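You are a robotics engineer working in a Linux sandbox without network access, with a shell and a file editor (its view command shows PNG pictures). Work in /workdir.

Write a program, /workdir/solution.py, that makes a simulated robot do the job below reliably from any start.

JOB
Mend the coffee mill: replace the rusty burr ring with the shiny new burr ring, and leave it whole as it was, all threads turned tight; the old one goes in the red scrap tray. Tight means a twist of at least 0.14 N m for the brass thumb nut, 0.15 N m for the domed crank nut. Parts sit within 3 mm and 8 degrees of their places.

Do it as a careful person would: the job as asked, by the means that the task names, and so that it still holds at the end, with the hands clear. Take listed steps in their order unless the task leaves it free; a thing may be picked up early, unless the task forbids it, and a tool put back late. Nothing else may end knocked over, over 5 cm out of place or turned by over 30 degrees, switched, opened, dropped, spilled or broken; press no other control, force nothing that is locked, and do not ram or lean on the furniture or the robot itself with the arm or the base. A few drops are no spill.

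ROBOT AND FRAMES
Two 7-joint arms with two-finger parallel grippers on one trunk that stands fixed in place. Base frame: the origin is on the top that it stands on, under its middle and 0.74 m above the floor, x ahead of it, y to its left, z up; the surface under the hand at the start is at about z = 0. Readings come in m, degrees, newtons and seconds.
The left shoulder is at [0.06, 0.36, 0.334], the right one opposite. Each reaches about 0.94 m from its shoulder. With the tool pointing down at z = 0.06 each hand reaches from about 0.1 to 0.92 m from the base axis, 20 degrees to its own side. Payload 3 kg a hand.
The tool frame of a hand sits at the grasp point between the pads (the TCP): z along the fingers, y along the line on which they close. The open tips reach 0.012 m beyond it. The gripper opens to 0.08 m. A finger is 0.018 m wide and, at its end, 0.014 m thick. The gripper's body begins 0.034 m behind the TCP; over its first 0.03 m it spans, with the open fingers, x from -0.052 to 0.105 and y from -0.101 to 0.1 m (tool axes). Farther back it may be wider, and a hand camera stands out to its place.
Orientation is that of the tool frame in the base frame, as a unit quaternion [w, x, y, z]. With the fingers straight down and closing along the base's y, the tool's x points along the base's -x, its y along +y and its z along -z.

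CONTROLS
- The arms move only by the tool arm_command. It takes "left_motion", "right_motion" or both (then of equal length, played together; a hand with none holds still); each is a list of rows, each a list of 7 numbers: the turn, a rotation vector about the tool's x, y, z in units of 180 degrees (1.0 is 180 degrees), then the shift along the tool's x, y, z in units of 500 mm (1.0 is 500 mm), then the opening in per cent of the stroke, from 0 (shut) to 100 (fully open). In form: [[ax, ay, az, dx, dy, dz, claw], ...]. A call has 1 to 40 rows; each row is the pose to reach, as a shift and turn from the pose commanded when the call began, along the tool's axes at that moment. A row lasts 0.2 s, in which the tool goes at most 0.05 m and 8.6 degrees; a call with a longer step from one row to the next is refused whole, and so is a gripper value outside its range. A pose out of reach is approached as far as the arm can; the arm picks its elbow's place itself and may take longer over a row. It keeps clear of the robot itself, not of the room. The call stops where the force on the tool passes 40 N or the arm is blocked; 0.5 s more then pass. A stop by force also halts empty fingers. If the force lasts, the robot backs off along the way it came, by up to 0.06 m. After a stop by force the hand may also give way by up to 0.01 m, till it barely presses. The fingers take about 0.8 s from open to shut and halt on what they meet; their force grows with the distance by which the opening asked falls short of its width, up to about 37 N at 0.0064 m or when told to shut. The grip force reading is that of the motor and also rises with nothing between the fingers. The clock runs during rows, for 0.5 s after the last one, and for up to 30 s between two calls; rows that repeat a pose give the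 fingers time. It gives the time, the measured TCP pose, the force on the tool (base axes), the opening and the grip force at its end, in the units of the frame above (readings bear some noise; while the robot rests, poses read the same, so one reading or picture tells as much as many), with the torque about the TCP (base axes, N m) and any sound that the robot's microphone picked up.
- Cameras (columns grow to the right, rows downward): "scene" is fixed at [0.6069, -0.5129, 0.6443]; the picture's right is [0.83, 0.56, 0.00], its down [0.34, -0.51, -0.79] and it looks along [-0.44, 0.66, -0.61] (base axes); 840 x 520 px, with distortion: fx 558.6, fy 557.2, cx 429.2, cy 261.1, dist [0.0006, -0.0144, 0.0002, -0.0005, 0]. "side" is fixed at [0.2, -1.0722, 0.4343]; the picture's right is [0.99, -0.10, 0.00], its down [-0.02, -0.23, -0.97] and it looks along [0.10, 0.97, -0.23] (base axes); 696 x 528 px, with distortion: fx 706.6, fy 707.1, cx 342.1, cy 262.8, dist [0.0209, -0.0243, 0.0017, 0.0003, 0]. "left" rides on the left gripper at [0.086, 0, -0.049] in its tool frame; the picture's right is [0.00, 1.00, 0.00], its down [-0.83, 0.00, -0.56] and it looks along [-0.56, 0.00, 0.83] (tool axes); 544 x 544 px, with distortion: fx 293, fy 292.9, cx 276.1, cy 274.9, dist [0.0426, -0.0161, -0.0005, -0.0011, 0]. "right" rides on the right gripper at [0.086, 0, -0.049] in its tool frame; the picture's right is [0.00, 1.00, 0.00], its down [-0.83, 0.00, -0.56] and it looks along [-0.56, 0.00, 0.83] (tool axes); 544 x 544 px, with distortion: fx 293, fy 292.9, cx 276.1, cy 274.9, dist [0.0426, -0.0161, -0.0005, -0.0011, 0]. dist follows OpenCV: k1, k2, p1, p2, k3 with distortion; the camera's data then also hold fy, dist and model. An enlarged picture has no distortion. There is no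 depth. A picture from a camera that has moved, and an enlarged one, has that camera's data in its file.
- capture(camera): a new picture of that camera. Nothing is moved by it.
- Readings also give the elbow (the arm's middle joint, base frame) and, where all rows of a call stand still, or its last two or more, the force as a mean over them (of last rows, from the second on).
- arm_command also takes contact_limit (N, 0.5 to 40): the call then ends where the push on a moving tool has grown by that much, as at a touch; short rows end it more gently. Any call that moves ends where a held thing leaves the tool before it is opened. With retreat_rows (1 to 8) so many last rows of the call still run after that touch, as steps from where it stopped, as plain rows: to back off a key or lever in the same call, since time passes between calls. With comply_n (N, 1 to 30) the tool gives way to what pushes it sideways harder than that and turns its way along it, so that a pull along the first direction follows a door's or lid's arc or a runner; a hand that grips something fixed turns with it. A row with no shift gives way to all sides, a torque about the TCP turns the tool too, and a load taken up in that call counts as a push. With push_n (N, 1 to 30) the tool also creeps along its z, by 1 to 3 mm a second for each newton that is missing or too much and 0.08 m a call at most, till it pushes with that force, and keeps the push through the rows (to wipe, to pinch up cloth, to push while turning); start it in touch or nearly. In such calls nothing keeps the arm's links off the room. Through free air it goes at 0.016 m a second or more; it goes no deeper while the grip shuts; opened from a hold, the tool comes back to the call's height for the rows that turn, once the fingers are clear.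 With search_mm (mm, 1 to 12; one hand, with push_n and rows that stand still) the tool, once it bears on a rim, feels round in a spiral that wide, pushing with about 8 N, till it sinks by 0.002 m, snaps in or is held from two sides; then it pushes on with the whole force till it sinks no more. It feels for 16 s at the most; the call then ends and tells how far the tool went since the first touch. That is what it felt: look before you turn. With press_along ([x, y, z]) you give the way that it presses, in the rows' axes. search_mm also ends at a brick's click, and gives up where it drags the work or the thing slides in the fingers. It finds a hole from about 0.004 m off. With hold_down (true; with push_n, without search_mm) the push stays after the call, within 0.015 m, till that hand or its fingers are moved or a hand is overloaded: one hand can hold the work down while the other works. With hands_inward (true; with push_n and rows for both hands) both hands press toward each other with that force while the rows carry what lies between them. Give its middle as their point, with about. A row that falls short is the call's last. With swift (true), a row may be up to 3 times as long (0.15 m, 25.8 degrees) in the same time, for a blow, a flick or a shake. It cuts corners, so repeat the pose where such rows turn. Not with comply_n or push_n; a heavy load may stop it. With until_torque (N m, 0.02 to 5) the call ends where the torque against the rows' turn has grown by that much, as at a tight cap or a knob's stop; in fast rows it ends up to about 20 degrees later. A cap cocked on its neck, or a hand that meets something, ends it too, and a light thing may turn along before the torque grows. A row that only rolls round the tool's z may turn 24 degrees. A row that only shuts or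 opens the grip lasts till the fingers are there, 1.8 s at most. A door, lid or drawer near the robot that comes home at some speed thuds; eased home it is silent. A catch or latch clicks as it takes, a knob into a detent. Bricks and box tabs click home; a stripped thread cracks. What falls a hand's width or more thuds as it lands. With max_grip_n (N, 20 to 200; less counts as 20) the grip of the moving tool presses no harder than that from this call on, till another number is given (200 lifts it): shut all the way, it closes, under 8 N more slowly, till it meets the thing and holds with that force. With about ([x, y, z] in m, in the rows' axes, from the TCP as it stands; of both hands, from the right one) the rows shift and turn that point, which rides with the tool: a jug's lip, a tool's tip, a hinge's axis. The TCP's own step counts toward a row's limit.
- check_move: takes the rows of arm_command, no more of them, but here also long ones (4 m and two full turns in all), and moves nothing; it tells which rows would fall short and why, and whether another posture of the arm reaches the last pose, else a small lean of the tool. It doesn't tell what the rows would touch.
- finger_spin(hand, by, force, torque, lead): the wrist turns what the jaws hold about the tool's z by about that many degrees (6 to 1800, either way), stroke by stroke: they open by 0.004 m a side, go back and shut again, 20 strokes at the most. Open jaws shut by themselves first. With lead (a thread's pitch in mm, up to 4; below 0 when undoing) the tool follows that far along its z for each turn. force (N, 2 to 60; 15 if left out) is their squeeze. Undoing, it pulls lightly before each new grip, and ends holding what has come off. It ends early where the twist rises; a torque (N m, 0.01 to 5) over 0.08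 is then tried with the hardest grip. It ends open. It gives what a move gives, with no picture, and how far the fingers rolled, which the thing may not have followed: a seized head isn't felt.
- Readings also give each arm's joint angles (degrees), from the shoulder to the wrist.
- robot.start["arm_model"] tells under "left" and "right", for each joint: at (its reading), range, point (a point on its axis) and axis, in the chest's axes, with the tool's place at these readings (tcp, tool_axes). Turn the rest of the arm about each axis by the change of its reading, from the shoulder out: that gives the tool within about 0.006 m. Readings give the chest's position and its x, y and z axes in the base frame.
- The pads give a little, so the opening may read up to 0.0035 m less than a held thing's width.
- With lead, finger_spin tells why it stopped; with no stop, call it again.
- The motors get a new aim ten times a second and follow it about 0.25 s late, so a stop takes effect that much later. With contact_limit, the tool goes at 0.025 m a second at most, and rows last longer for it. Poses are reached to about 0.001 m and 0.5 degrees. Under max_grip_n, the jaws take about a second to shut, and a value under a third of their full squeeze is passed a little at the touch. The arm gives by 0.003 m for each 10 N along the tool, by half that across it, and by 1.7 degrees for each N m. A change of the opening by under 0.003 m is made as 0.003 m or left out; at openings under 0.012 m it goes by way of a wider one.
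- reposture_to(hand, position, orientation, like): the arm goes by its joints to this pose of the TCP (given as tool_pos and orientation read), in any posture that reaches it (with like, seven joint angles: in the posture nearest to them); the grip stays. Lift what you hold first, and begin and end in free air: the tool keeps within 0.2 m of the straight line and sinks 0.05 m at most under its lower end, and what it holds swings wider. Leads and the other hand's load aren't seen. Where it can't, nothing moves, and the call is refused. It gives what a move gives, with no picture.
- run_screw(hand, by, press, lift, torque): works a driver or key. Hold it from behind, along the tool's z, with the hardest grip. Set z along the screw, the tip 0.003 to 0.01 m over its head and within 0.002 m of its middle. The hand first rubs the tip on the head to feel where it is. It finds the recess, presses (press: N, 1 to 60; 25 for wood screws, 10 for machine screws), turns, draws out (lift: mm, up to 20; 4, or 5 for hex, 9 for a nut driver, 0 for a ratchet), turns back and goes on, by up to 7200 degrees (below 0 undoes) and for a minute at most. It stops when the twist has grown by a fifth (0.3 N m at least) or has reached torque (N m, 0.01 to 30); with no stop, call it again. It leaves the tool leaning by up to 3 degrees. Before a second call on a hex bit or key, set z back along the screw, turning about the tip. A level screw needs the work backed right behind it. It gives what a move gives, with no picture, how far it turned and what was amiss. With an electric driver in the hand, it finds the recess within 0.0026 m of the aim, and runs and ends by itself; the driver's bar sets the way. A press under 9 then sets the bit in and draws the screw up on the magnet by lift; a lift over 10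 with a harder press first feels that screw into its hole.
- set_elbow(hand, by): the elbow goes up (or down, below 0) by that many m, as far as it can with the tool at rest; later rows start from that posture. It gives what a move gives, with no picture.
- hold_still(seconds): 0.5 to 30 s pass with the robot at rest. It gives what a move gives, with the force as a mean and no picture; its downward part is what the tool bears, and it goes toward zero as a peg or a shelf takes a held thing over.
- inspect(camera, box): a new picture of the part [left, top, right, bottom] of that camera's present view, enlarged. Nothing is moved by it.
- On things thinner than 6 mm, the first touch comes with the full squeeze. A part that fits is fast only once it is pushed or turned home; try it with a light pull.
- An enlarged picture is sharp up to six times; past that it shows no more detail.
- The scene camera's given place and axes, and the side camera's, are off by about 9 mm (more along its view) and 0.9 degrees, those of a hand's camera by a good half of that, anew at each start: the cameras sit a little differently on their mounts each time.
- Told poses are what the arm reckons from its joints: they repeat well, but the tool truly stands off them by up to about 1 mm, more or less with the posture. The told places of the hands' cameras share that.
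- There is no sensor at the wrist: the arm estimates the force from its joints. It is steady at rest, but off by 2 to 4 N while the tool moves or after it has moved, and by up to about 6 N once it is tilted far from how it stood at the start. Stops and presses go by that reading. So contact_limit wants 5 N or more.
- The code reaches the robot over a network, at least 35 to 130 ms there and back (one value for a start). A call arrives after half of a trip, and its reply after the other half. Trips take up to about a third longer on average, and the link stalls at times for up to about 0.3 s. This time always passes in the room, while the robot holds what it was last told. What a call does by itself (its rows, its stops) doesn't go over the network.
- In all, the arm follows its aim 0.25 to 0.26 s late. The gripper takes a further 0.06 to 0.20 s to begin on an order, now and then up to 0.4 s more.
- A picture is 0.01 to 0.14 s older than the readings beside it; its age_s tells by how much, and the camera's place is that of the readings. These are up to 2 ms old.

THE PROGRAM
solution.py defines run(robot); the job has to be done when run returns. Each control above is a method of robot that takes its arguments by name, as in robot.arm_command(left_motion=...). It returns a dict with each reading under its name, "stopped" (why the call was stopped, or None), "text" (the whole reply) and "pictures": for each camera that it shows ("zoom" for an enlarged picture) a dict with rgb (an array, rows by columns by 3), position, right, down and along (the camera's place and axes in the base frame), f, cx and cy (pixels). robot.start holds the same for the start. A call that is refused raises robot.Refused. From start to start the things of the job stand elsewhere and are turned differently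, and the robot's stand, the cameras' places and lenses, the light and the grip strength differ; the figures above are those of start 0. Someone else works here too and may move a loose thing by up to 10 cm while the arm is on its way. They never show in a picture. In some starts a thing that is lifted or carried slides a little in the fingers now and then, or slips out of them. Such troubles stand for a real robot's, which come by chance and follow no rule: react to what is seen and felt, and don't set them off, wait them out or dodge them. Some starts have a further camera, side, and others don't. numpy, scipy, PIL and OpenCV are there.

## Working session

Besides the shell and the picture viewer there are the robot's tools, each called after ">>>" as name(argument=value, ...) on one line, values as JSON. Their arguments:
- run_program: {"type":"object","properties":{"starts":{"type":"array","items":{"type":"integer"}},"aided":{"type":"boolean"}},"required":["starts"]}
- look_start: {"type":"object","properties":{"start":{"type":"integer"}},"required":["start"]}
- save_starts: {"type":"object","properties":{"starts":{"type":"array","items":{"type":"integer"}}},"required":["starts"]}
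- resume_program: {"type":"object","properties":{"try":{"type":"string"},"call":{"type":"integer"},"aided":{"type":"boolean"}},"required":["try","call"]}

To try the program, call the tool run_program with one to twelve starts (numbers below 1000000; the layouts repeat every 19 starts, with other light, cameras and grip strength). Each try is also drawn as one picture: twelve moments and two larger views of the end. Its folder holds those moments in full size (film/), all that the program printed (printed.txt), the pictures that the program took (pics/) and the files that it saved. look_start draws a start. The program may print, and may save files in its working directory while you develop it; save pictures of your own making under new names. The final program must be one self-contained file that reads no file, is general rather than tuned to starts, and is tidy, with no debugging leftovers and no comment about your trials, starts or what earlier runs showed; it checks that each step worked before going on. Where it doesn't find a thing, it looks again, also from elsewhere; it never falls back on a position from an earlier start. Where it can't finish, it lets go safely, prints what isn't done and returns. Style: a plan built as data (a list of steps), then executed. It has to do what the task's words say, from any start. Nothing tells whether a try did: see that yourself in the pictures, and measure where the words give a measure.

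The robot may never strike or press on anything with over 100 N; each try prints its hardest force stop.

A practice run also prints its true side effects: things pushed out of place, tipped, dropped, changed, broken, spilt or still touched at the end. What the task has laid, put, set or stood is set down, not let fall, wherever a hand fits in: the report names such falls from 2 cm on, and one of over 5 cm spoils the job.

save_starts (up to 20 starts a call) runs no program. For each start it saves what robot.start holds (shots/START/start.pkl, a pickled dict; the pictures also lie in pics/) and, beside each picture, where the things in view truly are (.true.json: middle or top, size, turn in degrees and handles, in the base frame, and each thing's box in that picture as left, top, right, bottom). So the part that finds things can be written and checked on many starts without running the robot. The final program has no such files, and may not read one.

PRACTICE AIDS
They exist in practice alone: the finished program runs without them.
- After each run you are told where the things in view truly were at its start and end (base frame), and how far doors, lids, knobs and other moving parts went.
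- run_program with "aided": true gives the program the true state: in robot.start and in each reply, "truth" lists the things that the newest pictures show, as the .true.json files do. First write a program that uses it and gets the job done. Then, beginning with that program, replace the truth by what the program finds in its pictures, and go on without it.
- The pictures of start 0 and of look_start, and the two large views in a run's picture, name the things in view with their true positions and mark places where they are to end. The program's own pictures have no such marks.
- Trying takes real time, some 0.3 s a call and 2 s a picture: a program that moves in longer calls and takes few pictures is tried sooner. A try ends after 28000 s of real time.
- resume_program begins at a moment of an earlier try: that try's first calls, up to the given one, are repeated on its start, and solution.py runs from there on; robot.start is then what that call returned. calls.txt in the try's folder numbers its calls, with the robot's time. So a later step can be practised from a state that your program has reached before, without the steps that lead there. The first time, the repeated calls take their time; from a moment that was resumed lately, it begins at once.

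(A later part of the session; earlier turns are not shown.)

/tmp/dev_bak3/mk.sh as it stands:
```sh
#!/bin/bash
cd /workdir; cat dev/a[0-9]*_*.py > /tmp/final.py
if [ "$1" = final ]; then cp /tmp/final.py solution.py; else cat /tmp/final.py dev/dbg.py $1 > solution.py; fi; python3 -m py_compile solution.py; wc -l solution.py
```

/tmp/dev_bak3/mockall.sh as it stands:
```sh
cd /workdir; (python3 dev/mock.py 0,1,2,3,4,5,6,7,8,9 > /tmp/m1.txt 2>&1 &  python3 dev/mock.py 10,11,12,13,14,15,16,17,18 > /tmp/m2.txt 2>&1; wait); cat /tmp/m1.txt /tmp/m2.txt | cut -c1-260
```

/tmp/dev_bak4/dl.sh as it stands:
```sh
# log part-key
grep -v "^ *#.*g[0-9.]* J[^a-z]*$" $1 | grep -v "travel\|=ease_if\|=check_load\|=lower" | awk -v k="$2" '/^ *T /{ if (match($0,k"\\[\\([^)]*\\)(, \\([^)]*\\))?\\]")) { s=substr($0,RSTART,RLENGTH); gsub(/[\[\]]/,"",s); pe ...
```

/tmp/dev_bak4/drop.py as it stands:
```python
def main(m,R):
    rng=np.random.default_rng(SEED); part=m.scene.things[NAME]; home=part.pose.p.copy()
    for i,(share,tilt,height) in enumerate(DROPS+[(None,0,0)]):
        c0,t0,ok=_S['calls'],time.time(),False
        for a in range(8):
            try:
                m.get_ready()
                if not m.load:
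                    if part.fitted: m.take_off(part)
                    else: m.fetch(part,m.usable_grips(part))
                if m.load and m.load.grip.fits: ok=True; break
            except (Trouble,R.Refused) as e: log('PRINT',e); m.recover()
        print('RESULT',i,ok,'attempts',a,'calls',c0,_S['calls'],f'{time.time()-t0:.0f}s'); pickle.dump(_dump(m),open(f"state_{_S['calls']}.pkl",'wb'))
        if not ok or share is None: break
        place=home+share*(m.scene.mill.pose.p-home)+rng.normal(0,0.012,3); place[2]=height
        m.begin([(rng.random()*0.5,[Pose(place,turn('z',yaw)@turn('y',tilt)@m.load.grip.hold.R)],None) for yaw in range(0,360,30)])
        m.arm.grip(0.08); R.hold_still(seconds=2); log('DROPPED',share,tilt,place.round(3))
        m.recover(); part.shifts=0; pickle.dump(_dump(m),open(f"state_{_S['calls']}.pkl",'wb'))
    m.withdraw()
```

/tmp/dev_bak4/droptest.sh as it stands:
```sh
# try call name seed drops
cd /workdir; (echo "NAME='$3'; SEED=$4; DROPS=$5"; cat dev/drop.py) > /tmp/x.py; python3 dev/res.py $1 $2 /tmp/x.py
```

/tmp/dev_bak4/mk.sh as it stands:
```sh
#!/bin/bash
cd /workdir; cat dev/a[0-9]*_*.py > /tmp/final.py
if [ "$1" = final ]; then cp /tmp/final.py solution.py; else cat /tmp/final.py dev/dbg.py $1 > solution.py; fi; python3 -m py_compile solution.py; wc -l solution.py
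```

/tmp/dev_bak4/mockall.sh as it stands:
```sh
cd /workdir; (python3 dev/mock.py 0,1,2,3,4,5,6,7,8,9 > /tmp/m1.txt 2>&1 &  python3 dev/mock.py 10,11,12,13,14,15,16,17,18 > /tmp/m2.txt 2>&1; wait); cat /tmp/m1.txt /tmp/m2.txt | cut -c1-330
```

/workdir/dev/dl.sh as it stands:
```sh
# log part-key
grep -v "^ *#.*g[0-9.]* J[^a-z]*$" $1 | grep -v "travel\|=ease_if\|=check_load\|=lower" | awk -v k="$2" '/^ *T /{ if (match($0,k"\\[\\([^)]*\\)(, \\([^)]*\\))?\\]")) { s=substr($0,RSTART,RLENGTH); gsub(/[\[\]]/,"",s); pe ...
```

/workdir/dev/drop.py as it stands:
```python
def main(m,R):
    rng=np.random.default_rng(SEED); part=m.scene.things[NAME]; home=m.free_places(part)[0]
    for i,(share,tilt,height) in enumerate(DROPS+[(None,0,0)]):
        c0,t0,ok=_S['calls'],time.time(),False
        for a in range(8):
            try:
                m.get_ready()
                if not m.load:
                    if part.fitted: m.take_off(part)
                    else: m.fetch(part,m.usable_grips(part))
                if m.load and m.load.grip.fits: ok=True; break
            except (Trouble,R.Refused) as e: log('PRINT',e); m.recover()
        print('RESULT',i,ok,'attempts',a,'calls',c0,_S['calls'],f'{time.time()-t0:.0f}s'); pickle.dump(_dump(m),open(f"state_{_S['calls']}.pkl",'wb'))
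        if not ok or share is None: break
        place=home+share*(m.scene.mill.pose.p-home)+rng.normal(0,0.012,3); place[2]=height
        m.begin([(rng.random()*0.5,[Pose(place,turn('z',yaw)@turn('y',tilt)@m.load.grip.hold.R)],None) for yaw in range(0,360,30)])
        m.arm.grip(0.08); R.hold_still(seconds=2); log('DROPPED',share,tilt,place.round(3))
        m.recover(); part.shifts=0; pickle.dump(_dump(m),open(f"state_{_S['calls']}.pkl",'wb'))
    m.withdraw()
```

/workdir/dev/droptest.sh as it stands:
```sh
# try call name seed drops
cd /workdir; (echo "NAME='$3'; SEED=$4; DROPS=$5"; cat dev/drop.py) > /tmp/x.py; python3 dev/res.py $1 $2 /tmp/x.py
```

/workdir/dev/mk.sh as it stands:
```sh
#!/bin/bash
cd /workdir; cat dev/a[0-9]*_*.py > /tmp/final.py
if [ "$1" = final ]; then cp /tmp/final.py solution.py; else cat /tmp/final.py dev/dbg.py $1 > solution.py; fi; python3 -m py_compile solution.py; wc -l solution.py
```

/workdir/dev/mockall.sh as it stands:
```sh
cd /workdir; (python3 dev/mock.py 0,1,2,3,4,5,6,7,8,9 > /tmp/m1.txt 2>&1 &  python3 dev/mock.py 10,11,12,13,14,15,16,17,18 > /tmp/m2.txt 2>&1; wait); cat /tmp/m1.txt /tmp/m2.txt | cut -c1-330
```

>>> resume_program(try="047_start68", call=428, aided=true)

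```text
start 68: the program ran to its end; ended at 1454 s after 327 calls; force stops 0; side effects: cm crank was dropped, not set down; picture: runs/055_start68/film.png
truly, at the start (base frame, m): coffee mill box middle [0.271, 0.345, 0.087], turned -133.0 degrees; grounds drawer middle [0.26, 0.356, 0.031], turned -133.0 degrees; shiny new burr ring middle [0.381, 0.139, 0.011], turned 0.0 degrees; copper hopper middle [0.271, 0.345, 0.118], turned -88.0 degrees; mill crank middle [0.244, 0.316, 0.166], turned -133.0 degrees; brass thumb nut middle [0.274, 0.277, 0.103], turned -133.0 degrees; brass thumb nut middle [0.269, 0.413, 0.103], turned -133.0 degrees; domed crank nut middle [0.271, 0.345, 0.171], turned -133.0 degrees; rusty burr ring middle [0.271, 0.345, 0.093], turned -133.0 degrees; scrap top [0.168, 0.023, 0.004], turned -121.0 degrees; leaflet middle [0.562, 0.236, 0.133], turned -94.0 degrees
truly, at the end (base frame, m): coffee mill box middle [0.271, 0.344, 0.087], turned -130.0 degrees; copper hopper middle [0.271, 0.344, 0.118], turned -85.0 degrees; mill crank middle [0.071, 0.011, 0.011], turned 122.0 degrees; brass thumb nut middle [0.276, 0.276, 0.103], turned 157.0 degrees; brass thumb nut middle [0.265, 0.411, 0.103], turned 154.0 degrees; domed crank nut middle [0.328, -0.021, 0.01], turned 117.0 degrees; rusty burr ring middle [0.167, 0.02, 0.015], turned -121.0 degrees; scrap top [0.168, 0.023, 0.004], turned -121.0 degrees; red scrap tray middle [0.168, 0.023, 0.011], turned -121.0 degrees
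RESULT 0 True attempts 0 calls 0 15 12s
RESULT 1 True attempts 0 calls 24 103 77s
RESULT 2 True attempts 0 calls 113 133 25s
RESULT 3 True attempts 0 calls 142 259 124s
RESULT 4 False attempts 7 calls 268 324 99s
```

```bash
cd /workdir; bash dev/dl.sh runs/055_start68/log.txt crank | cut -c1-150 | grep -v "^  find\|^  hunt\|^  park" | head -120
```

```text
  =ease_of_taking crank 6 grips 1.95 0
  pick_up crank 
      T crank(0.519, -0.309, 0.019, 60.0, 0)
  =best_match crank (0.4993,-0.3433,0.0000|60.5,0.0) ([7, 9], 0.57) was (0.4995,-0.3434,0.0000|60.5,0.0)
      T crank(0.519, -0.309, 0.048, 60.0, 0)
PRINT RESULT 0 True attempts 0 calls 0 15 12s
DROPPED 0.3 20 [0.29 0.14 0.26]
  recover  
      T crank(0.416, 0.058, 0.019, 130.0, 0)
  =locate crank at [0.254 0.161 0.   ] (0.1491,0.1065,0.0000|-29.0,0.0) mid [0.1845 0.0869 0.019 ] ([30, 32], (0.11)) 4s
  =guesses crank ['(0.4400,0.0240,0.0000|129.0,0.0)', '(0.2320,-0.4320,0.0000|21.0,0.0)', '(0.2680,-0.4320,0.0000|21.0,0.0)']
  =locate crank at [0.415 0.055 0.   ] (0.4414,0.0274,0.0000|130.1,0.0) mid [0.4153 0.0584 0.019 ] ([53, 55], (0.74)) 5s
  =ease_of_taking crank 6 grips -9.00 0
  shift crank 
  =ease_of_taking crank 54 grips 1.79 0
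  pick_up crank 
  =best_match crank (0.4416,0.0277,0.0000|129.8,0.0) ([61, 63], 0.58) was (0.4414,0.0274,0.0000|130.1,0.0)
      T crank(0.328, 0.075, 0.019, 90.0, 0)
  =locate crank at [0.328 0.076 0.   ] (0.3288,0.0351,0.0000|91.0,0.0) mid [0.3281 0.0756 0.019 ] ([87, 89], (0.66)) 5s
  =ease_of_taking crank 6 grips 1.96 0
  pick_up crank 
  =best_match crank (0.3284,0.0358,0.0000|90.9,0.0) ([95, 97], 0.59) was (0.3288,0.0351,0.0000|91.0,0.0)
      T crank(0.328, 0.075, 0.048, 90.0, 0)
PRINT RESULT 1 True attempts 0 calls 24 103 77s
DROPPED 0.5 -20 [0.307 0.209 0.2  ]
  recover  
      T crank(0.339, 0.207, 0.019, -180.0, 0)
  =locate crank at [0.27  0.209 0.   ] (0.3788,0.2079,0.0000|-179.2,0.0) mid [0.3383 0.2073 0.019 ] ([119, 121], (0.77)) 4s
  =ease_of_taking crank 6 grips 1.50 0
  pick_up crank 
  =best_match crank (0.3799,0.2076,0.0000|-179.4,0.0) ([127], 0.67) was (0.3788,0.2079,0.0000|-179.2,0.0)
      T crank(0.34, 0.207, 0.048, -180.0, 0)
PRINT RESULT 2 True attempts 0 calls 113 133 25s
DROPPED 1.0 0 [0.261 0.317 0.26 ]
  recover  
      T crank(0.447, 0.183, 0.011, -110.0, 90)
  =locate crank at [0.271 0.344 0.11 ] (0.2756,0.4162,0.0996|-81.8,78.1) mid [0.263  0.3735 0.1038] ([148, 150], (0.15)) 6s
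  =locate crank at [0.296 0.337 0.   ] (0.2764,0.2643,0.0116|41.4,101.5) mid [0.3192 0.2771 0.0105] ([156, 158], (0.11)) 3s
  =guesses crank ['(0.4400,0.2240,0.0000|-96.0,0.0)', '(0.2560,-0.4320,0.0000|21.0,0.0)', '(0.2160,-0.4320,0.0000|21.0,0.0)']
  =locate crank at [0.436 0.184 0.   ] (0.4422,0.2275,0.0100|-110.2,90.9) mid [0.4461 0.1829 0.0109] ([179, 181], (0.55)) 4s
  shift crank 
  =ease_of_taking crank 23 grips 0.18 0
  =ease_of_taking crank 23 grips 0.21 1
  pick_up crank 
  =best_match crank (0.4436,0.2275,0.0100|-110.0,90.9) ([187], 0.56) was (0.4422,0.2275,0.0100|-110.2,90.9)
      T crank(0.326, 0.076, 0.011, 30.0, 90)
  =locate crank at [0.328 0.076 0.   ] (0.3002,0.0405,0.0110|30.0,92.9) mid [0.3258 0.0771 0.011 ] ([211, 213], (0.63)) 5s
  shift crank 
  =ease_of_taking crank 23 grips 1.22 0
  pick_up crank 
  =best_match crank (0.3005,0.0394,0.0110|30.0,92.9) ([219], 0.53) was (0.3002,0.0405,0.0110|30.0,92.9)
      T crank(0.331, 0.069, 0.019, 32.0, 0)
  =locate crank at [0.329 0.076 0.   ] (0.2967,0.0468,0.0000|32.5,0.0) mid [0.3308 0.0686 0.019 ] ([243, 245], (0.74)) 5s
  =ease_of_taking crank 6 grips 1.90 0
  pick_up crank 
  =best_match crank (0.2965,0.0478,0.0000|32.4,0.0) ([251, 253], 0.6) was (0.2967,0.0468,0.0000|32.5,0.0)
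      T crank(0.331, 0.069, 0.048, 32.0, 0)
PRINT RESULT 3 True attempts 0 calls 142 259 124s
DROPPED 0.9 10 [0.276 0.327 0.24 ]
  recover  
      T crank(0.072, 0.011, 0.012, 125.0, 121)
  =locate crank at [0.271 0.344 0.11 ] (0.2738,0.4175,0.0974|-79.6,78.0) mid [0.2628 0.3745 0.1031] ([275, 277], (0.14)) 6s
  =locate crank at [0.255 0.29  0.   ] (0.1921,0.3381,0.0107|-43.4,94.3) mid [0.2084 0.2966 0.0067] ([283, 285], (0.13)) 4s
  =guesses crank ['(0.0760,-0.0320,0.0000|105.0,0.0)', '(-0.0160,0.0600,0.0000|-12.0,0.0)', '(0.2680,-0.4320,0.0000|21.0,0.0)']
      T crank(0.071, 0.011, 0.011, 122.0, 90)
  =locate crank at [0.066 0.007 0.   ] (0.0763,-0.0338,0.0103|122.5,90.5) mid [0.0706 0.0105 0.0111] ([306, 308], (0.58)) 5s
  shift crank 
  =ease_of_taking crank 23 grips -9.00 0
  =ease_of_taking crank 23 grips -9.00 1
  pick_up crank 
PRINT the hand finds no way there
  recover  
  shift crank 
  =ease_of_taking crank 23 grips -9.00 0
  =ease_of_taking crank 23 grips -9.00 1
  pick_up crank 
PRINT the hand finds no way there
  recover  
  shift crank 
  =ease_of_taking crank 23 grips -9.00 0
  =ease_of_taking crank 23 grips -9.00 1
  pick_up crank 
PRINT the hand finds no way there
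  recover  
  shift crank 
  =ease_of_taking crank 23 grips -9.00 0
  =ease_of_taking crank 23 grips -9.00 1
  pick_up crank 
PRINT the hand finds no way there
  recover  
  shift crank 
  =ease_of_taking crank 23 grips -9.00 0
  =ease_of_taking crank 23 grips -9.00 1
  pick_up crank 
PRINT the hand finds no way there
  recover  
  shift crank 
  =ease_of_taking crank 23 grips -9.00 0
  =ease_of_taking crank 23 grips -9.00 1
  pick_up crank 
PRINT the hand finds no way there
  recover  
  shift crank 
  =ease_of_taking crank 23 grips -9.00 0
  =ease_of_taking crank 23 grips -9.00 1
  pick_up crank 
PRINT the hand finds no way there
  recover  
  shift crank 
  =ease_of_taking crank 23 grips -9.00 0
  =ease_of_taking crank 23 grips -9.00 1
  pick_up crank 
PRINT the hand finds no way there
  recover  
PRINT RESULT 4 False attempts 7 calls 268 324 99s
END 1453.7 324
```

```bash
cd /workdir; grep STEP runs/047_start69/log.txt | cut -c1-60 | tr '\n' ';'; bash dev/droptest.sh 047_start68 275 'hopper' 9 '[(0.3,20,0.26),(0.5,-20,0.2),(1.0,0,0.26),(0.9,5,0.24),(0.1,45,0.26)]'
```

```text
STEP survey  call 0 t0;STEP lay_aside domed nut call 39 t50.8;STEP lay_aside crank call 76 t151.7;STEP lay_aside first thumb nut call 103 t187.7;STEP lay_aside second thumb nut call 186 t376.1;STEP lay_aside hopper call 226 t499.8;STEP scrap rusty burr ring call 254 t540.1;STEP refit new burr ring call 286 t578.2;STEP refit hopper call 317 t618.9;STEP refit first thumb nut call 354 t674.0;STEP refit second thumb nut call 411 t823.4;STEP turn_back  call 467 t974.9;STEP refit crank call 488 t1004.5;STEP refit domed nut call 527 t1051.4;STEP square_up crank call 581 t1184.8;STEP refit domed nut call 602 t1214.6;STEP square_up crank call 633 t1273.0;STEP scrap rusty burr ring call 654 t1300.6;2058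 solution.py
```

>>> resume_program(try="047_start68", call=275, aided=true)

```text
start 68: the program ran to its end; ended at 1355 s after 486 calls; force stops 0; side effects: none; picture: runs/056_start68/film.png
truly, at the start (base frame, m): coffee mill box middle [0.271, 0.345, 0.087], turned -133.0 degrees; grounds drawer middle [0.26, 0.356, 0.031], turned -133.0 degrees; shiny new burr ring middle [0.381, 0.139, 0.011], turned 0.0 degrees; copper hopper middle [0.271, 0.345, 0.118], turned -88.0 degrees; mill crank middle [0.244, 0.316, 0.166], turned -133.0 degrees; brass thumb nut middle [0.274, 0.277, 0.103], turned -133.0 degrees; brass thumb nut middle [0.269, 0.413, 0.103], turned -133.0 degrees; domed crank nut middle [0.271, 0.345, 0.171], turned -133.0 degrees; rusty burr ring middle [0.271, 0.345, 0.093], turned -133.0 degrees; scrap top [0.168, 0.023, 0.004], turned -121.0 degrees; leaflet middle [0.562, 0.236, 0.133], turned -94.0 degrees
truly, at the end (base frame, m): coffee mill box middle [0.271, 0.344, 0.087], turned -131.0 degrees; shiny new burr ring middle [0.27, 0.344, 0.093], turned -132.0 degrees; copper hopper middle [0.423, -0.152, 0.028], turned 60.0 degrees; mill crank middle [0.519, -0.309, 0.019], turned 60.0 degrees; brass thumb nut middle [0.253, 0.113, 0.008], turned 133.0 degrees; brass thumb nut middle [0.335, 0.022, 0.011], turned 59.0 degrees; domed crank nut middle [0.328, -0.021, 0.01], turned 117.0 degrees; rusty burr ring middle [0.167, 0.02, 0.015], turned -121.0 degrees; scrap top [0.168, 0.023, 0.004], turned -121.0 degrees
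RESULT 0 True attempts 0 calls 0 14 17s
RESULT 1 True attempts 0 calls 23 77 87s
RESULT 2 True attempts 0 calls 87 143 81s
RESULT 3 True attempts 0 calls 152 311 247s
RESULT 4 True attempts 0 calls 320 383 106s
RESULT 5 True attempts 0 calls 392 469 135s
```

```bash
cd /workdir; bash dev/dl.sh runs/056_start68/log.txt hopper | cut -c1-140 | grep "T hopper\|PRINT\|DROPP\|force\|=locate\|shift" | sed -E 's/ at \[.*mid/ mid/' | head -70;  bash dev/droptest.sh 047_start68 244 'new burr ring' 10 '[(0.3,20,0.26),(0.5,-20,0.2),(1.0,0,0.26),(0.95,5,0.22),(0.1,30,0.26)]'
```

```text
      T hopper(0.424, -0.152, 0.028, -60.0, 0)
      T hopper(0.424, -0.152, 0.058, -60.0, 0)
PRINT RESULT 0 True attempts 0 calls 0 14 17s
DROPPED 0.3 20 [0.259 0.017 0.26 ]
      T hopper(0.336, 0.058, 0.031, -87.0, 85)
  =locate hopper mid [0.3353 0.0584 0.0314] ([29, 31], (0.54)) 4s
  shift hopper 
      T hopper(0.424, -0.153, 0.028, -150.0, 0)
  =locate hopper mid [ 0.4238 -0.1535  0.028 ] ([61, 63], (0.66)) 4s
  =locate hopper mid [ 0.4235 -0.1528  0.028 ] ([69, 71], (0.52)) 5s
      T hopper(0.424, -0.153, 0.058, -150.0, 0)
PRINT RESULT 1 True attempts 0 calls 23 77 87s
DROPPED 0.5 -20 [0.272 0.1   0.2  ]
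      T hopper(0.28, 0.093, 0.04, -29.0, 9)
  =locate hopper mid [0.279  0.0938 0.0381] ([93, 95], (0.62)) 4s
  shift hopper 
      T hopper(0.423, -0.152, 0.028, 59.0, 0)
  =locate hopper mid [ 0.4232 -0.1527  0.028 ] ([127, 129], (0.64)) 3s
      T hopper(0.422, -0.152, 0.058, 59.0, 0)
PRINT RESULT 2 True attempts 0 calls 87 143 81s
DROPPED 1.0 0 [0.276 0.332 0.26 ]
      T hopper(0.446, 0.342, 0.031, -85.0, 85)
  =locate hopper mid [0.2964 0.2889 0.122 ] ([158, 160], (0.12)) 5s
  =locate hopper mid [0.315  0.301  0.0306] ([166, 168], (0.19)) 3s
  =locate hopper mid [ 0.2263 -0.4159  0.0244] ([189, 191], (0.07)) 4s
  =locate hopper mid [ 0.3389 -0.4135  0.0325] ([197, 199], (0.05)) 4s
  =locate hopper mid [ 0.4454 -0.4115  0.0291] ([205, 207], (0.03)) 4s
  =locate hopper mid [0.4469 0.3426 0.0316] ([214, 216], (0.41)) 4s
  shift hopper 
  =locate hopper mid [0.4475 0.3419 0.0306] ([235], (0.3)) 2s
      T hopper(0.398, -0.156, 0.03, -123.0, 85)
  =locate hopper mid [ 0.4    -0.1593  0.0329] ([259, 261], (0.4)) 4s
  shift hopper 
  =locate hopper mid [ 0.3997 -0.157   0.0306] ([271], (0.28)) 2s
      T hopper(0.423, -0.152, 0.028, 178.0, 0)
  =locate hopper mid [ 0.4236 -0.1522  0.028 ] ([295, 297], (0.6)) 4s
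      T hopper(0.422, -0.152, 0.058, 178.0, 0)
PRINT RESULT 3 True attempts 0 calls 152 311 247s
DROPPED 0.9 5 [0.267 0.288 0.24 ]
      T hopper(0.219, 0.246, 0.031, -28.0, 85)
  =locate hopper mid [0.2996 0.2882 0.1229] ([326, 328], (0.15)) 5s
  =locate hopper mid [0.2179 0.2463 0.0309] ([334, 336], (0.52)) 3s
  shift hopper 
      T hopper(0.423, -0.151, 0.028, 179.0, 0)
  =locate hopper mid [ 0.423  -0.1521  0.028 ] ([367, 369], (0.63)) 3s
  =locate hopper mid [ 0.4228 -0.1514  0.028 ] ([375, 377], (0.51)) 5s
      T hopper(0.422, -0.152, 0.058, 179.0, 0)
PRINT RESULT 4 True attempts 0 calls 320 383 106s
DROPPED 0.1 45 [ 0.272 -0.076  0.26 ]
      T hopper(0.202, -0.208, 0.028, 59.0, 0)
  =locate hopper mid [ 0.2149 -0.1619  0.0296] ([398, 400], (0.15)) 4s
  =locate hopper mid [ 0.2027 -0.208   0.028 ] ([421, 423], (0.7)) 4s
  shift hopper 
      T hopper(0.424, -0.151, 0.028, 90.0, 0)
  =locate hopper mid [ 0.4237 -0.1521  0.028 ] ([453, 455], (0.63)) 4s
  =locate hopper mid [ 0.4241 -0.1514  0.028 ] ([461, 463], (0.44)) 5s
      T hopper(0.424, -0.152, 0.057, 90.0, 0)
PRINT RESULT 5 True attempts 0 calls 392 469 135s
      T hopper(0.423, -0.152, 0.028, 60.0, 0)
2058 solution.py
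```

>>> resume_program(try="047_start68", call=244, aided=true)

```text
start 68: the program ran to its end; ended at 2067 s after 957 calls; force stops 0; side effects: cm burr on the floor; cm burr was dropped, not set down; picture: runs/057_start68/film.png
truly, at the start (base frame, m): coffee mill box middle [0.271, 0.345, 0.087], turned -133.0 degrees; grounds drawer middle [0.26, 0.356, 0.031], turned -133.0 degrees; shiny new burr ring middle [0.381, 0.139, 0.011], turned 0.0 degrees; copper hopper middle [0.271, 0.345, 0.118], turned -88.0 degrees; mill crank middle [0.244, 0.316, 0.166], turned -133.0 degrees; brass thumb nut middle [0.274, 0.277, 0.103], turned -133.0 degrees; brass thumb nut middle [0.269, 0.413, 0.103], turned -133.0 degrees; domed crank nut middle [0.271, 0.345, 0.171], turned -133.0 degrees; rusty burr ring middle [0.271, 0.345, 0.093], turned -133.0 degrees; scrap top [0.168, 0.023, 0.004], turned -121.0 degrees; leaflet middle [0.562, 0.236, 0.133], turned -94.0 degrees
truly, at the end (base frame, m): coffee mill box middle [0.271, 0.344, 0.087], turned -131.0 degrees; shiny new burr ring middle [-1.863, -1.552, -0.722], turned 104.0 degrees; copper hopper middle [0.424, -0.152, 0.028], turned -60.0 degrees; mill crank middle [0.519, -0.309, 0.019], turned 60.0 degrees; brass thumb nut middle [0.256, 0.111, 0.008], turned 141.0 degrees; brass thumb nut middle [0.292, 0.039, 0.008], turned -179.0 degrees; domed crank nut middle [0.328, -0.021, 0.01], turned 117.0 degrees; rusty burr ring middle [0.167, 0.02, 0.015], turned -121.0 degrees; scrap top [0.168, 0.023, 0.004], turned -121.0 degrees; red scrap tray middle [0.168, 0.023, 0.011], turned -121.0 degrees
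RESULT 0 True attempts 0 calls 0 13 13s
RESULT 1 True attempts 0 calls 22 90 82s
RESULT 2 False attempts 7 calls 100 953 1364s
```

```bash
cd /workdir; bash dev/mockall.sh | grep -v "HIGH\|PARK" | cut -c1-230; bash dev/mk.sh
```

```text
0 sim 971s cpu 23s pics 115 swings 39 left 0 [(1.11, 'r fit new burr ring'), (1.13, 'r scrap rusty burr ring'), (1.72, 'r fit new burr ring')] (0.032, 0.046, 'take hopper') [(0, 1.96), (0, 1.96), (0, 1.96), (0, 1.96)] 
1 sim 970s cpu 22s pics 115 swings 39 left 0 [(1.13, 'r fit new burr ring'), (1.31, 'r scrap rusty burr ring'), (1.48, 'r fit new burr ring')] (0.032, 0.076, 'take hopper') [(0, 1.98), (0, 1.98), (0, 1.98), (0, 1.98)] 
2 sim 930s cpu 13s pics 109 swings 36 left 0 [(1.09, 'r fit new burr ring'), (1.14, 'r scrap rusty burr ring'), (1.8, 'r fit crank')] (0.034, 0.132, 'take hopper') [(0, 1.96), (0, 1.96), (0, 1.96), (0, 1.96)] 
3 sim 934s cpu 17s pics 108 swings 36 left 0 [(0.97, 'r fit new burr ring'), (1.02, 'r scrap rusty burr ring'), (1.5, 'r fit crank')] (0.024, 0.024, 'find None') [(0, 1.85), (0, 1.85), (0, 1.85), (0, 1.85)] 
4 sim 1006s cpu 27s pics 118 swings 40 left 4 [(1.4, 'r scrap rusty burr ring'), (1.46, 'r fit crank'), (1.51, 'r fit new burr ring')] (0.033, 0.103, 'fit hopper') [(0, 1.96), (0, 1.96), (0, 1.96), (0, 1.96)] 
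5 sim 980s cpu 29s pics 115 swings 40 left 0 [(1.3, 'r fit new burr ring'), (1.3, 'r screw second thumb nut'), (1.43, 'r fit new burr ring')] (0.035, 0.067, 'fit hopper') [(0, 0.82), (-90, -9.0), (-75, -9.0), (-60, -9.0), (-45, 1.
6 sim 996s cpu 28s pics 116 swings 39 left 3 [(-1.36, 'l fit new burr ring'), (1.0, 'r fit new burr ring'), (1.2, 'r scrap rusty burr ring')] (0.025, 0.08, 'take hopper') [(0, 1.97), (0, 1.97), (0, 1.97), (0, 1.97)] 
7 sim 928s cpu 17s pics 109 swings 36 left 0 [(0.86, 'r fit new burr ring'), (1.21, 'r scrap rusty burr ring'), (1.28, 'r fit new burr ring')] (0.025, 0.076, 'take crank') [(0, 1.95), (0, 1.95), (0, 1.95), (0, 1.95)] 
8 sim 970s cpu 26s pics 114 swings 39 left 0 [(1.06, 'r fit new burr ring'), (1.21, 'r scrap rusty burr ring'), (1.79, 'r fit new burr ring')] (0.017, 0.017, 'fit new burr ring') [(0, 1.98), (0, 1.98), (0, 1.98), (0, 1.98)] 
9 sim 929s cpu 16s pics 109 swings 36 left 0 [(0.92, 'r fit new burr ring'), (1.23, 'r scrap rusty burr ring'), (1.49, 'r fit new burr ring')] (0.032, 0.032, 'fit new burr ring') [(0, 1.86), (0, 1.86), (0, 1.86), (0, 1.86)] 
10 sim 980s cpu 31s pics 115 swings 40 left 0 [(1.11, 'r scrap rusty burr ring'), (1.37, 'r screw second thumb nut'), (1.56, 'r screw second thumb nut')] (0.03, 0.03, 'fit crank') [(0, 0.18), (-90, 1.69), (-75, 1.35), (-60, 0.51),
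11 sim 937s cpu 19s pics 109 swings 36 left 0 [(0.55, 'r screw second thumb nut'), (0.82, 'r fit new burr ring'), (0.99, 'r scrap rusty burr ring')] (-0.001, -0.001, 'find None') [(0, 1.27), (0, 1.27), (0, 1.27), (0, 1.27)] 
12 sim 986s cpu 26s pics 115 swings 40 left 0 [(0.74, 'r scrap rusty burr ring'), (1.29, 'r fit new burr ring'), (1.75, 'r fit crank')] (0.026, 0.026, 'take crank') [(0, -0.63), (-90, 1.87), (-75, 1.89), (-60, 0.52), (-45, 0.52), 
13 sim 969s cpu 27s pics 114 swings 39 left 0 [(0.88, 'r fit new burr ring'), (1.27, 'r fit new burr ring'), (1.55, 'r scrap rusty burr ring')] (0.031, 0.061, 'take hopper') [(0, 1.86), (0, 1.86), (0, 1.86), (0, 1.86)] 
14 sim 1022s cpu 36s pics 116 swings 39 left 3 [(0.65, 'r screw second thumb nut'), (1.07, 'l fit new burr ring'), (1.17, 'r fit new burr ring')] (0.016, 0.016, 'fit new burr ring') [(0, 1.34), (0, 1.34), (0, 1.34), (0, 1.34)] 
15 sim 990s cpu 44s pics 115 swings 40 left 0 [(1.23, 'r scrap rusty burr ring'), (1.42, 'r fit new burr ring'), (1.43, 'r screw domed nut')] (0.02, 0.02, 'find None') [(0, -0.69), (-90, -1.5), (-75, -0.01), (-60, 1.88), (-45, -0.
16 sim 930s cpu 20s pics 109 swings 36 left 0 [(1.16, 'r scrap rusty burr ring'), (1.3, 'r fit new burr ring'), (1.47, 'r fit new burr ring')] (0.03, 0.071, 'take hopper') [(0, 1.55), (0, 1.55), (0, 1.55), (0, 1.55)] 
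17 sim 972s cpu 32s pics 115 swings 39 left 0 [(1.04, 'r fit new burr ring'), (1.11, 'r scrap rusty burr ring'), (1.56, 'r take second thumb nut')] (0.018, 0.018, 'find None') [(0, 1.94), (0, 1.94), (0, 1.94), (0, 1.94)] 
18 sim 970s cpu 23s pics 115 swings 39 left 0 [(1.13, 'r scrap rusty burr ring'), (1.22, 'r fit new burr ring'), (1.63, 'r fit new burr ring')] (0.026, 0.026, 'fit new burr ring') [(0, 1.97), (0, 1.97), (0, 1.97), (0, 1.97)] 
2008 solution.py
```

>>> run_program(starts=[72,73,74,75,76,77], aided=true)

```text
start 72: the program ran to its end; ended at 1168 s after 617 calls; force stops 0; side effects: none; picture: runs/058_start72/film.png
truly, at the start (base frame, m): coffee mill box middle [0.164, 0.184, 0.087], turned -132.0 degrees; shiny new burr ring middle [0.434, 0.063, 0.011], turned 35.0 degrees; copper hopper middle [0.164, 0.184, 0.118], turned -87.0 degrees; mill crank middle [0.137, 0.154, 0.166], turned -132.0 degrees; brass thumb nut middle [0.168, 0.116, 0.103], turned -132.0 degrees; brass thumb nut middle [0.16, 0.252, 0.103], turned -132.0 degrees; domed crank nut middle [0.164, 0.184, 0.171], turned -132.0 degrees; scrap top [0.207, -0.179, 0.004], turned 84.0 degrees; leaflet middle [0.601, -0.009, 0.133], turned -86.0 degrees
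truly, at the end (base frame, m): coffee mill box middle [0.163, 0.181, 0.087], turned 174.0 degrees; shiny new burr ring middle [0.163, 0.181, 0.093], turned 174.0 degrees; copper hopper middle [0.164, 0.18, 0.118], turned -141.0 degrees; mill crank middle [0.376, -0.2, 0.019], turned -150.0 degrees; brass thumb nut middle [0.11, 0.138, 0.103], turned -73.0 degrees; brass thumb nut middle [0.488, 0.029, 0.011], turned -5.0 degrees; domed crank nut middle [0.4, -0.093, 0.01], turned -12.0 degrees; rusty burr ring middle [0.207, -0.179, 0.015], turned -180.0 degrees; scrap top [0.207, -0.179, 0.004], turned 84.0 degrees; leaflet middle [0.601, -0.009, 0.133], turned -86.0 degrees
fit the hopper: the right arm was stopped: stopped in row 4 (right hand): the held thing left the tool; the commanded pose is now the measured one
screw on the second thumb nut: the right arm was stopped: stopped (right hand): the held thing left the tool; the commanded pose is now the measured one
screw on the second thumb nut: the right arm was stopped: stopped in row 5 (right hand): the held thing left the tool; the commanded pose is now the measured one
screw on the second thumb nut: the hand finds no way there
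screw on the second thumb nut: the hand finds no way there
screw on the second thumb nut: the hand finds no way there
screw on the second thumb nut: the hand finds no way there
screw on the second thumb nut: the hand finds no way there
screw on the second thumb nut: the hand finds no way there
Not done: screw on the second thumb nut; stand the mill as it stood ; fit the crank; screw on the domed nut; turn back the crank; tighten the domed nut; square up the crank; check on the rusty burr ring

start 73: the program ran to its end; ended at 1217 s after 609 calls; force stops 0; side effects: none; picture: runs/058_start73/film.png
truly, at the start (base frame, m): coffee mill box middle [0.202, 0.122, 0.087], turned -97.0 degrees; grounds drawer middle [0.186, 0.124, 0.031], turned -97.0 degrees; shiny new burr ring middle [0.44, 0.043, 0.011], turned 176.0 degrees; copper hopper middle [0.202, 0.122, 0.118], turned -52.0 degrees; mill crank middle [0.197, 0.082, 0.166], turned -97.0 degrees; brass thumb nut middle [0.244, 0.068, 0.103], turned -97.0 degrees; brass thumb nut middle [0.161, 0.176, 0.103], turned -97.0 degrees; domed crank nut middle [0.202, 0.122, 0.171], turned -97.0 degrees; rusty burr ring middle [0.202, 0.122, 0.093], turned -97.0 degrees; scrap top [0.374, -0.258, 0.004], turned 53.0 degrees; leaflet middle [0.613, 0.075, 0.133], turned -91.0 degrees; red scrap tray middle [0.374, -0.258, 0.011], turned 53.0 degrees
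truly, at the end (base frame, m): coffee mill box middle [0.203, 0.123, 0.087], turned -98.0 degrees; grounds drawer middle [0.189, 0.125, 0.031], turned -98.0 degrees; shiny new burr ring middle [0.203, 0.122, 0.093], turned 83.0 degrees; copper hopper middle [0.203, 0.123, 0.118], turned -52.0 degrees; mill crank middle [0.198, 0.083, 0.166], turned -97.0 degrees; brass thumb nut middle [0.245, 0.069, 0.103], turned 179.0 degrees; brass thumb nut middle [0.162, 0.177, 0.103], turned 163.0 degrees; domed crank nut middle [0.203, 0.123, 0.17], turned 176.0 degrees; rusty burr ring middle [0.375, -0.259, 0.015], turned 150.0 degrees; scrap top [0.374, -0.258, 0.004], turned 53.0 degrees
screw on the first thumb nut: the first thumb nut is not where it was
The mill is mended.

start 74: the program ran to its end; ended at 1318 s after 621 calls; force stops 0; side effects: none; picture: runs/058_start74/film.png
truly, at the start (base frame, m): coffee mill box middle [0.351, 0.201, 0.087], turned -64.0 degrees; grounds drawer middle [0.337, 0.194, 0.031], turned -64.0 degrees; shiny new burr ring middle [0.193, 0.226, 0.011], turned 117.0 degrees; copper hopper middle [0.351, 0.201, 0.118], turned -19.0 degrees; mill crank middle [0.369, 0.165, 0.166], turned -64.0 degrees; brass thumb nut middle [0.415, 0.179, 0.103], turned -64.0 degrees; brass thumb nut middle [0.287, 0.223, 0.103], turned -64.0 degrees; domed crank nut middle [0.351, 0.201, 0.171], turned -64.0 degrees; rusty burr ring middle [0.351, 0.201, 0.093], turned -64.0 degrees; scrap top [0.298, -0.017, 0.004], turned -142.0 degrees; leaflet middle [0.617, 0.144, 0.133], turned -99.0 degrees
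truly, at the end (base frame, m): coffee mill box middle [0.351, 0.201, 0.087], turned -64.0 degrees; grounds drawer middle [0.336, 0.195, 0.031], turned -64.0 degrees; shiny new burr ring middle [0.351, 0.202, 0.093], turned -64.0 degrees; copper hopper middle [0.351, 0.202, 0.118], turned -18.0 degrees; mill crank middle [0.369, 0.165, 0.166], turned -63.0 degrees; brass thumb nut middle [0.415, 0.179, 0.103], turned 63.0 degrees; brass thumb nut middle [0.287, 0.224, 0.103], turned -137.0 degrees; domed crank nut middle [0.351, 0.201, 0.17], turned -145.0 degrees; rusty burr ring middle [0.297, -0.017, 0.015], turned -60.0 degrees; scrap top [0.298, -0.017, 0.004], turned -142.0 degrees
The mill is mended.

start 75: the program ran to its end; ended at 1225 s after 602 calls; force stops 0; side effects: none; picture: runs/058_start75/film.png
truly, at the start (base frame, m): coffee mill box middle [0.225, 0.08, 0.087], turned -120.0 degrees; grounds drawer middle [0.211, 0.088, 0.031], turned -120.0 degrees; shiny new burr ring middle [0.059, 0.176, 0.011], turned -91.0 degrees; copper hopper middle [0.225, 0.08, 0.118], turned -75.0 degrees; mill crank middle [0.204, 0.045, 0.166], turned -120.0 degrees; brass thumb nut middle [0.242, 0.014, 0.103], turned -120.0 degrees; brass thumb nut middle [0.208, 0.146, 0.103], turned -120.0 degrees; domed crank nut middle [0.225, 0.08, 0.171], turned -120.0 degrees; scrap top [0.377, -0.211, 0.004], turned -104.0 degrees; leaflet middle [0.587, 0.038, 0.133], turned -90.0 degrees
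truly, at the end (base frame, m): coffee mill box middle [0.224, 0.08, 0.087], turned -120.0 degrees; grounds drawer middle [0.211, 0.088, 0.031], turned -121.0 degrees; shiny new burr ring middle [0.224, 0.08, 0.093], turned -121.0 degrees; copper hopper middle [0.225, 0.08, 0.118], turned -75.0 degrees; mill crank middle [0.204, 0.045, 0.166], turned -121.0 degrees; brass thumb nut middle [0.241, 0.014, 0.103], turned 168.0 degrees; brass thumb nut middle [0.207, 0.145, 0.103], turned 176.0 degrees; domed crank nut middle [0.224, 0.08, 0.17], turned 156.0 degrees; rusty burr ring middle [0.377, -0.211, 0.015], turned -150.0 degrees; scrap top [0.378, -0.211, 0.004], turned -104.0 degrees
The mill is mended.

start 76: the program ran to its end; ended at 1465 s after 699 calls; force stops 0; side effects: none; picture: runs/058_start76/film.png
truly, at the start (base frame, m): coffee mill box middle [0.241, 0.198, 0.087], turned -144.0 degrees; grounds drawer middle [0.231, 0.211, 0.031], turned -144.0 degrees; shiny new burr ring middle [0.106, 0.12, 0.011], turned -4.0 degrees; copper hopper middle [0.241, 0.198, 0.118], turned -99.0 degrees; mill crank middle [0.208, 0.175, 0.166], turned -144.0 degrees; brass thumb nut middle [0.23, 0.131, 0.103], turned -144.0 degrees; brass thumb nut middle [0.252, 0.266, 0.103], turned -144.0 degrees; domed crank nut middle [0.241, 0.198, 0.171], turned -144.0 degrees; rusty burr ring middle [0.241, 0.198, 0.093], turned -144.0 degrees; scrap top [0.283, -0.126, 0.004], turned -125.0 degrees; leaflet middle [0.587, 0.307, 0.133], turned -70.0 degrees
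truly, at the end (base frame, m): coffee mill box middle [0.241, 0.198, 0.087], turned -144.0 degrees; grounds drawer middle [0.232, 0.21, 0.031], turned -144.0 degrees; shiny new burr ring middle [0.24, 0.198, 0.093], turned -144.0 degrees; copper hopper middle [0.241, 0.198, 0.118], turned -99.0 degrees; mill crank middle [0.209, 0.173, 0.165], turned -142.0 degrees; brass thumb nut middle [0.23, 0.131, 0.103], turned 53.0 degrees; brass thumb nut middle [0.251, 0.265, 0.103], turned -149.0 degrees; domed crank nut middle [0.241, 0.198, 0.17], turned 93.0 degrees; rusty burr ring middle [0.283, -0.125, 0.015], turned 150.0 degrees; scrap top [0.283, -0.126, 0.004], turned -125.0 degrees
take off the domed nut: the right arm was stopped: stopped in row 2 (right hand): the held thing left the tool; the commanded pose is now the measured one
take off the second thumb nut: the right arm was stopped: stopped (right hand): the held thing left the tool; the commanded pose is now the measured one
The mill is mended.

start 77: the program ran to its end; ended at 1318 s after 625 calls; force stops 0; side effects: none; picture: runs/058_start77/film.png
truly, at the start (base frame, m): coffee mill box middle [0.21, 0.128, 0.087], turned -113.0 degrees; grounds drawer middle [0.195, 0.135, 0.031], turned -113.0 degrees; shiny new burr ring middle [0.19, -0.068, 0.011], turned -121.0 degrees; copper hopper middle [0.21, 0.128, 0.118], turned -68.0 degrees; mill crank middle [0.194, 0.091, 0.166], turned -113.0 degrees; brass thumb nut middle [0.235, 0.065, 0.103], turned -113.0 degrees; brass thumb nut middle [0.184, 0.191, 0.103], turned -113.0 degrees; domed crank nut middle [0.21, 0.128, 0.171], turned -113.0 degrees; rusty burr ring middle [0.21, 0.128, 0.093], turned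 -113.0 degrees; scrap top [0.334, -0.085, 0.004], turned 10.0 degrees; leaflet middle [0.653, 0.033, 0.133], turned -90.0 degrees; red scrap tray middle [0.334, -0.085, 0.011], turned 10.0 degrees
truly, at the end (base frame, m): coffee mill box middle [0.208, 0.129, 0.087], turned -111.0 degrees; grounds drawer middle [0.194, 0.135, 0.031], turned -112.0 degrees; shiny new burr ring middle [0.207, 0.129, 0.093], turned 69.0 degrees; copper hopper middle [0.208, 0.129, 0.118], turned -66.0 degrees; mill crank middle [0.194, 0.091, 0.166], turned -109.0 degrees; brass thumb nut middle [0.235, 0.067, 0.103], turned 178.0 degrees; brass thumb nut middle [0.18, 0.191, 0.103], turned -163.0 degrees; domed crank nut middle [0.208, 0.129, 0.17], turned 165.0 degrees; rusty burr ring middle [0.333, -0.084, 0.015], turned -90.0 degrees; scrap top [0.334, -0.085, 0.004], turned 10.0 degrees
The mill is mended.
```

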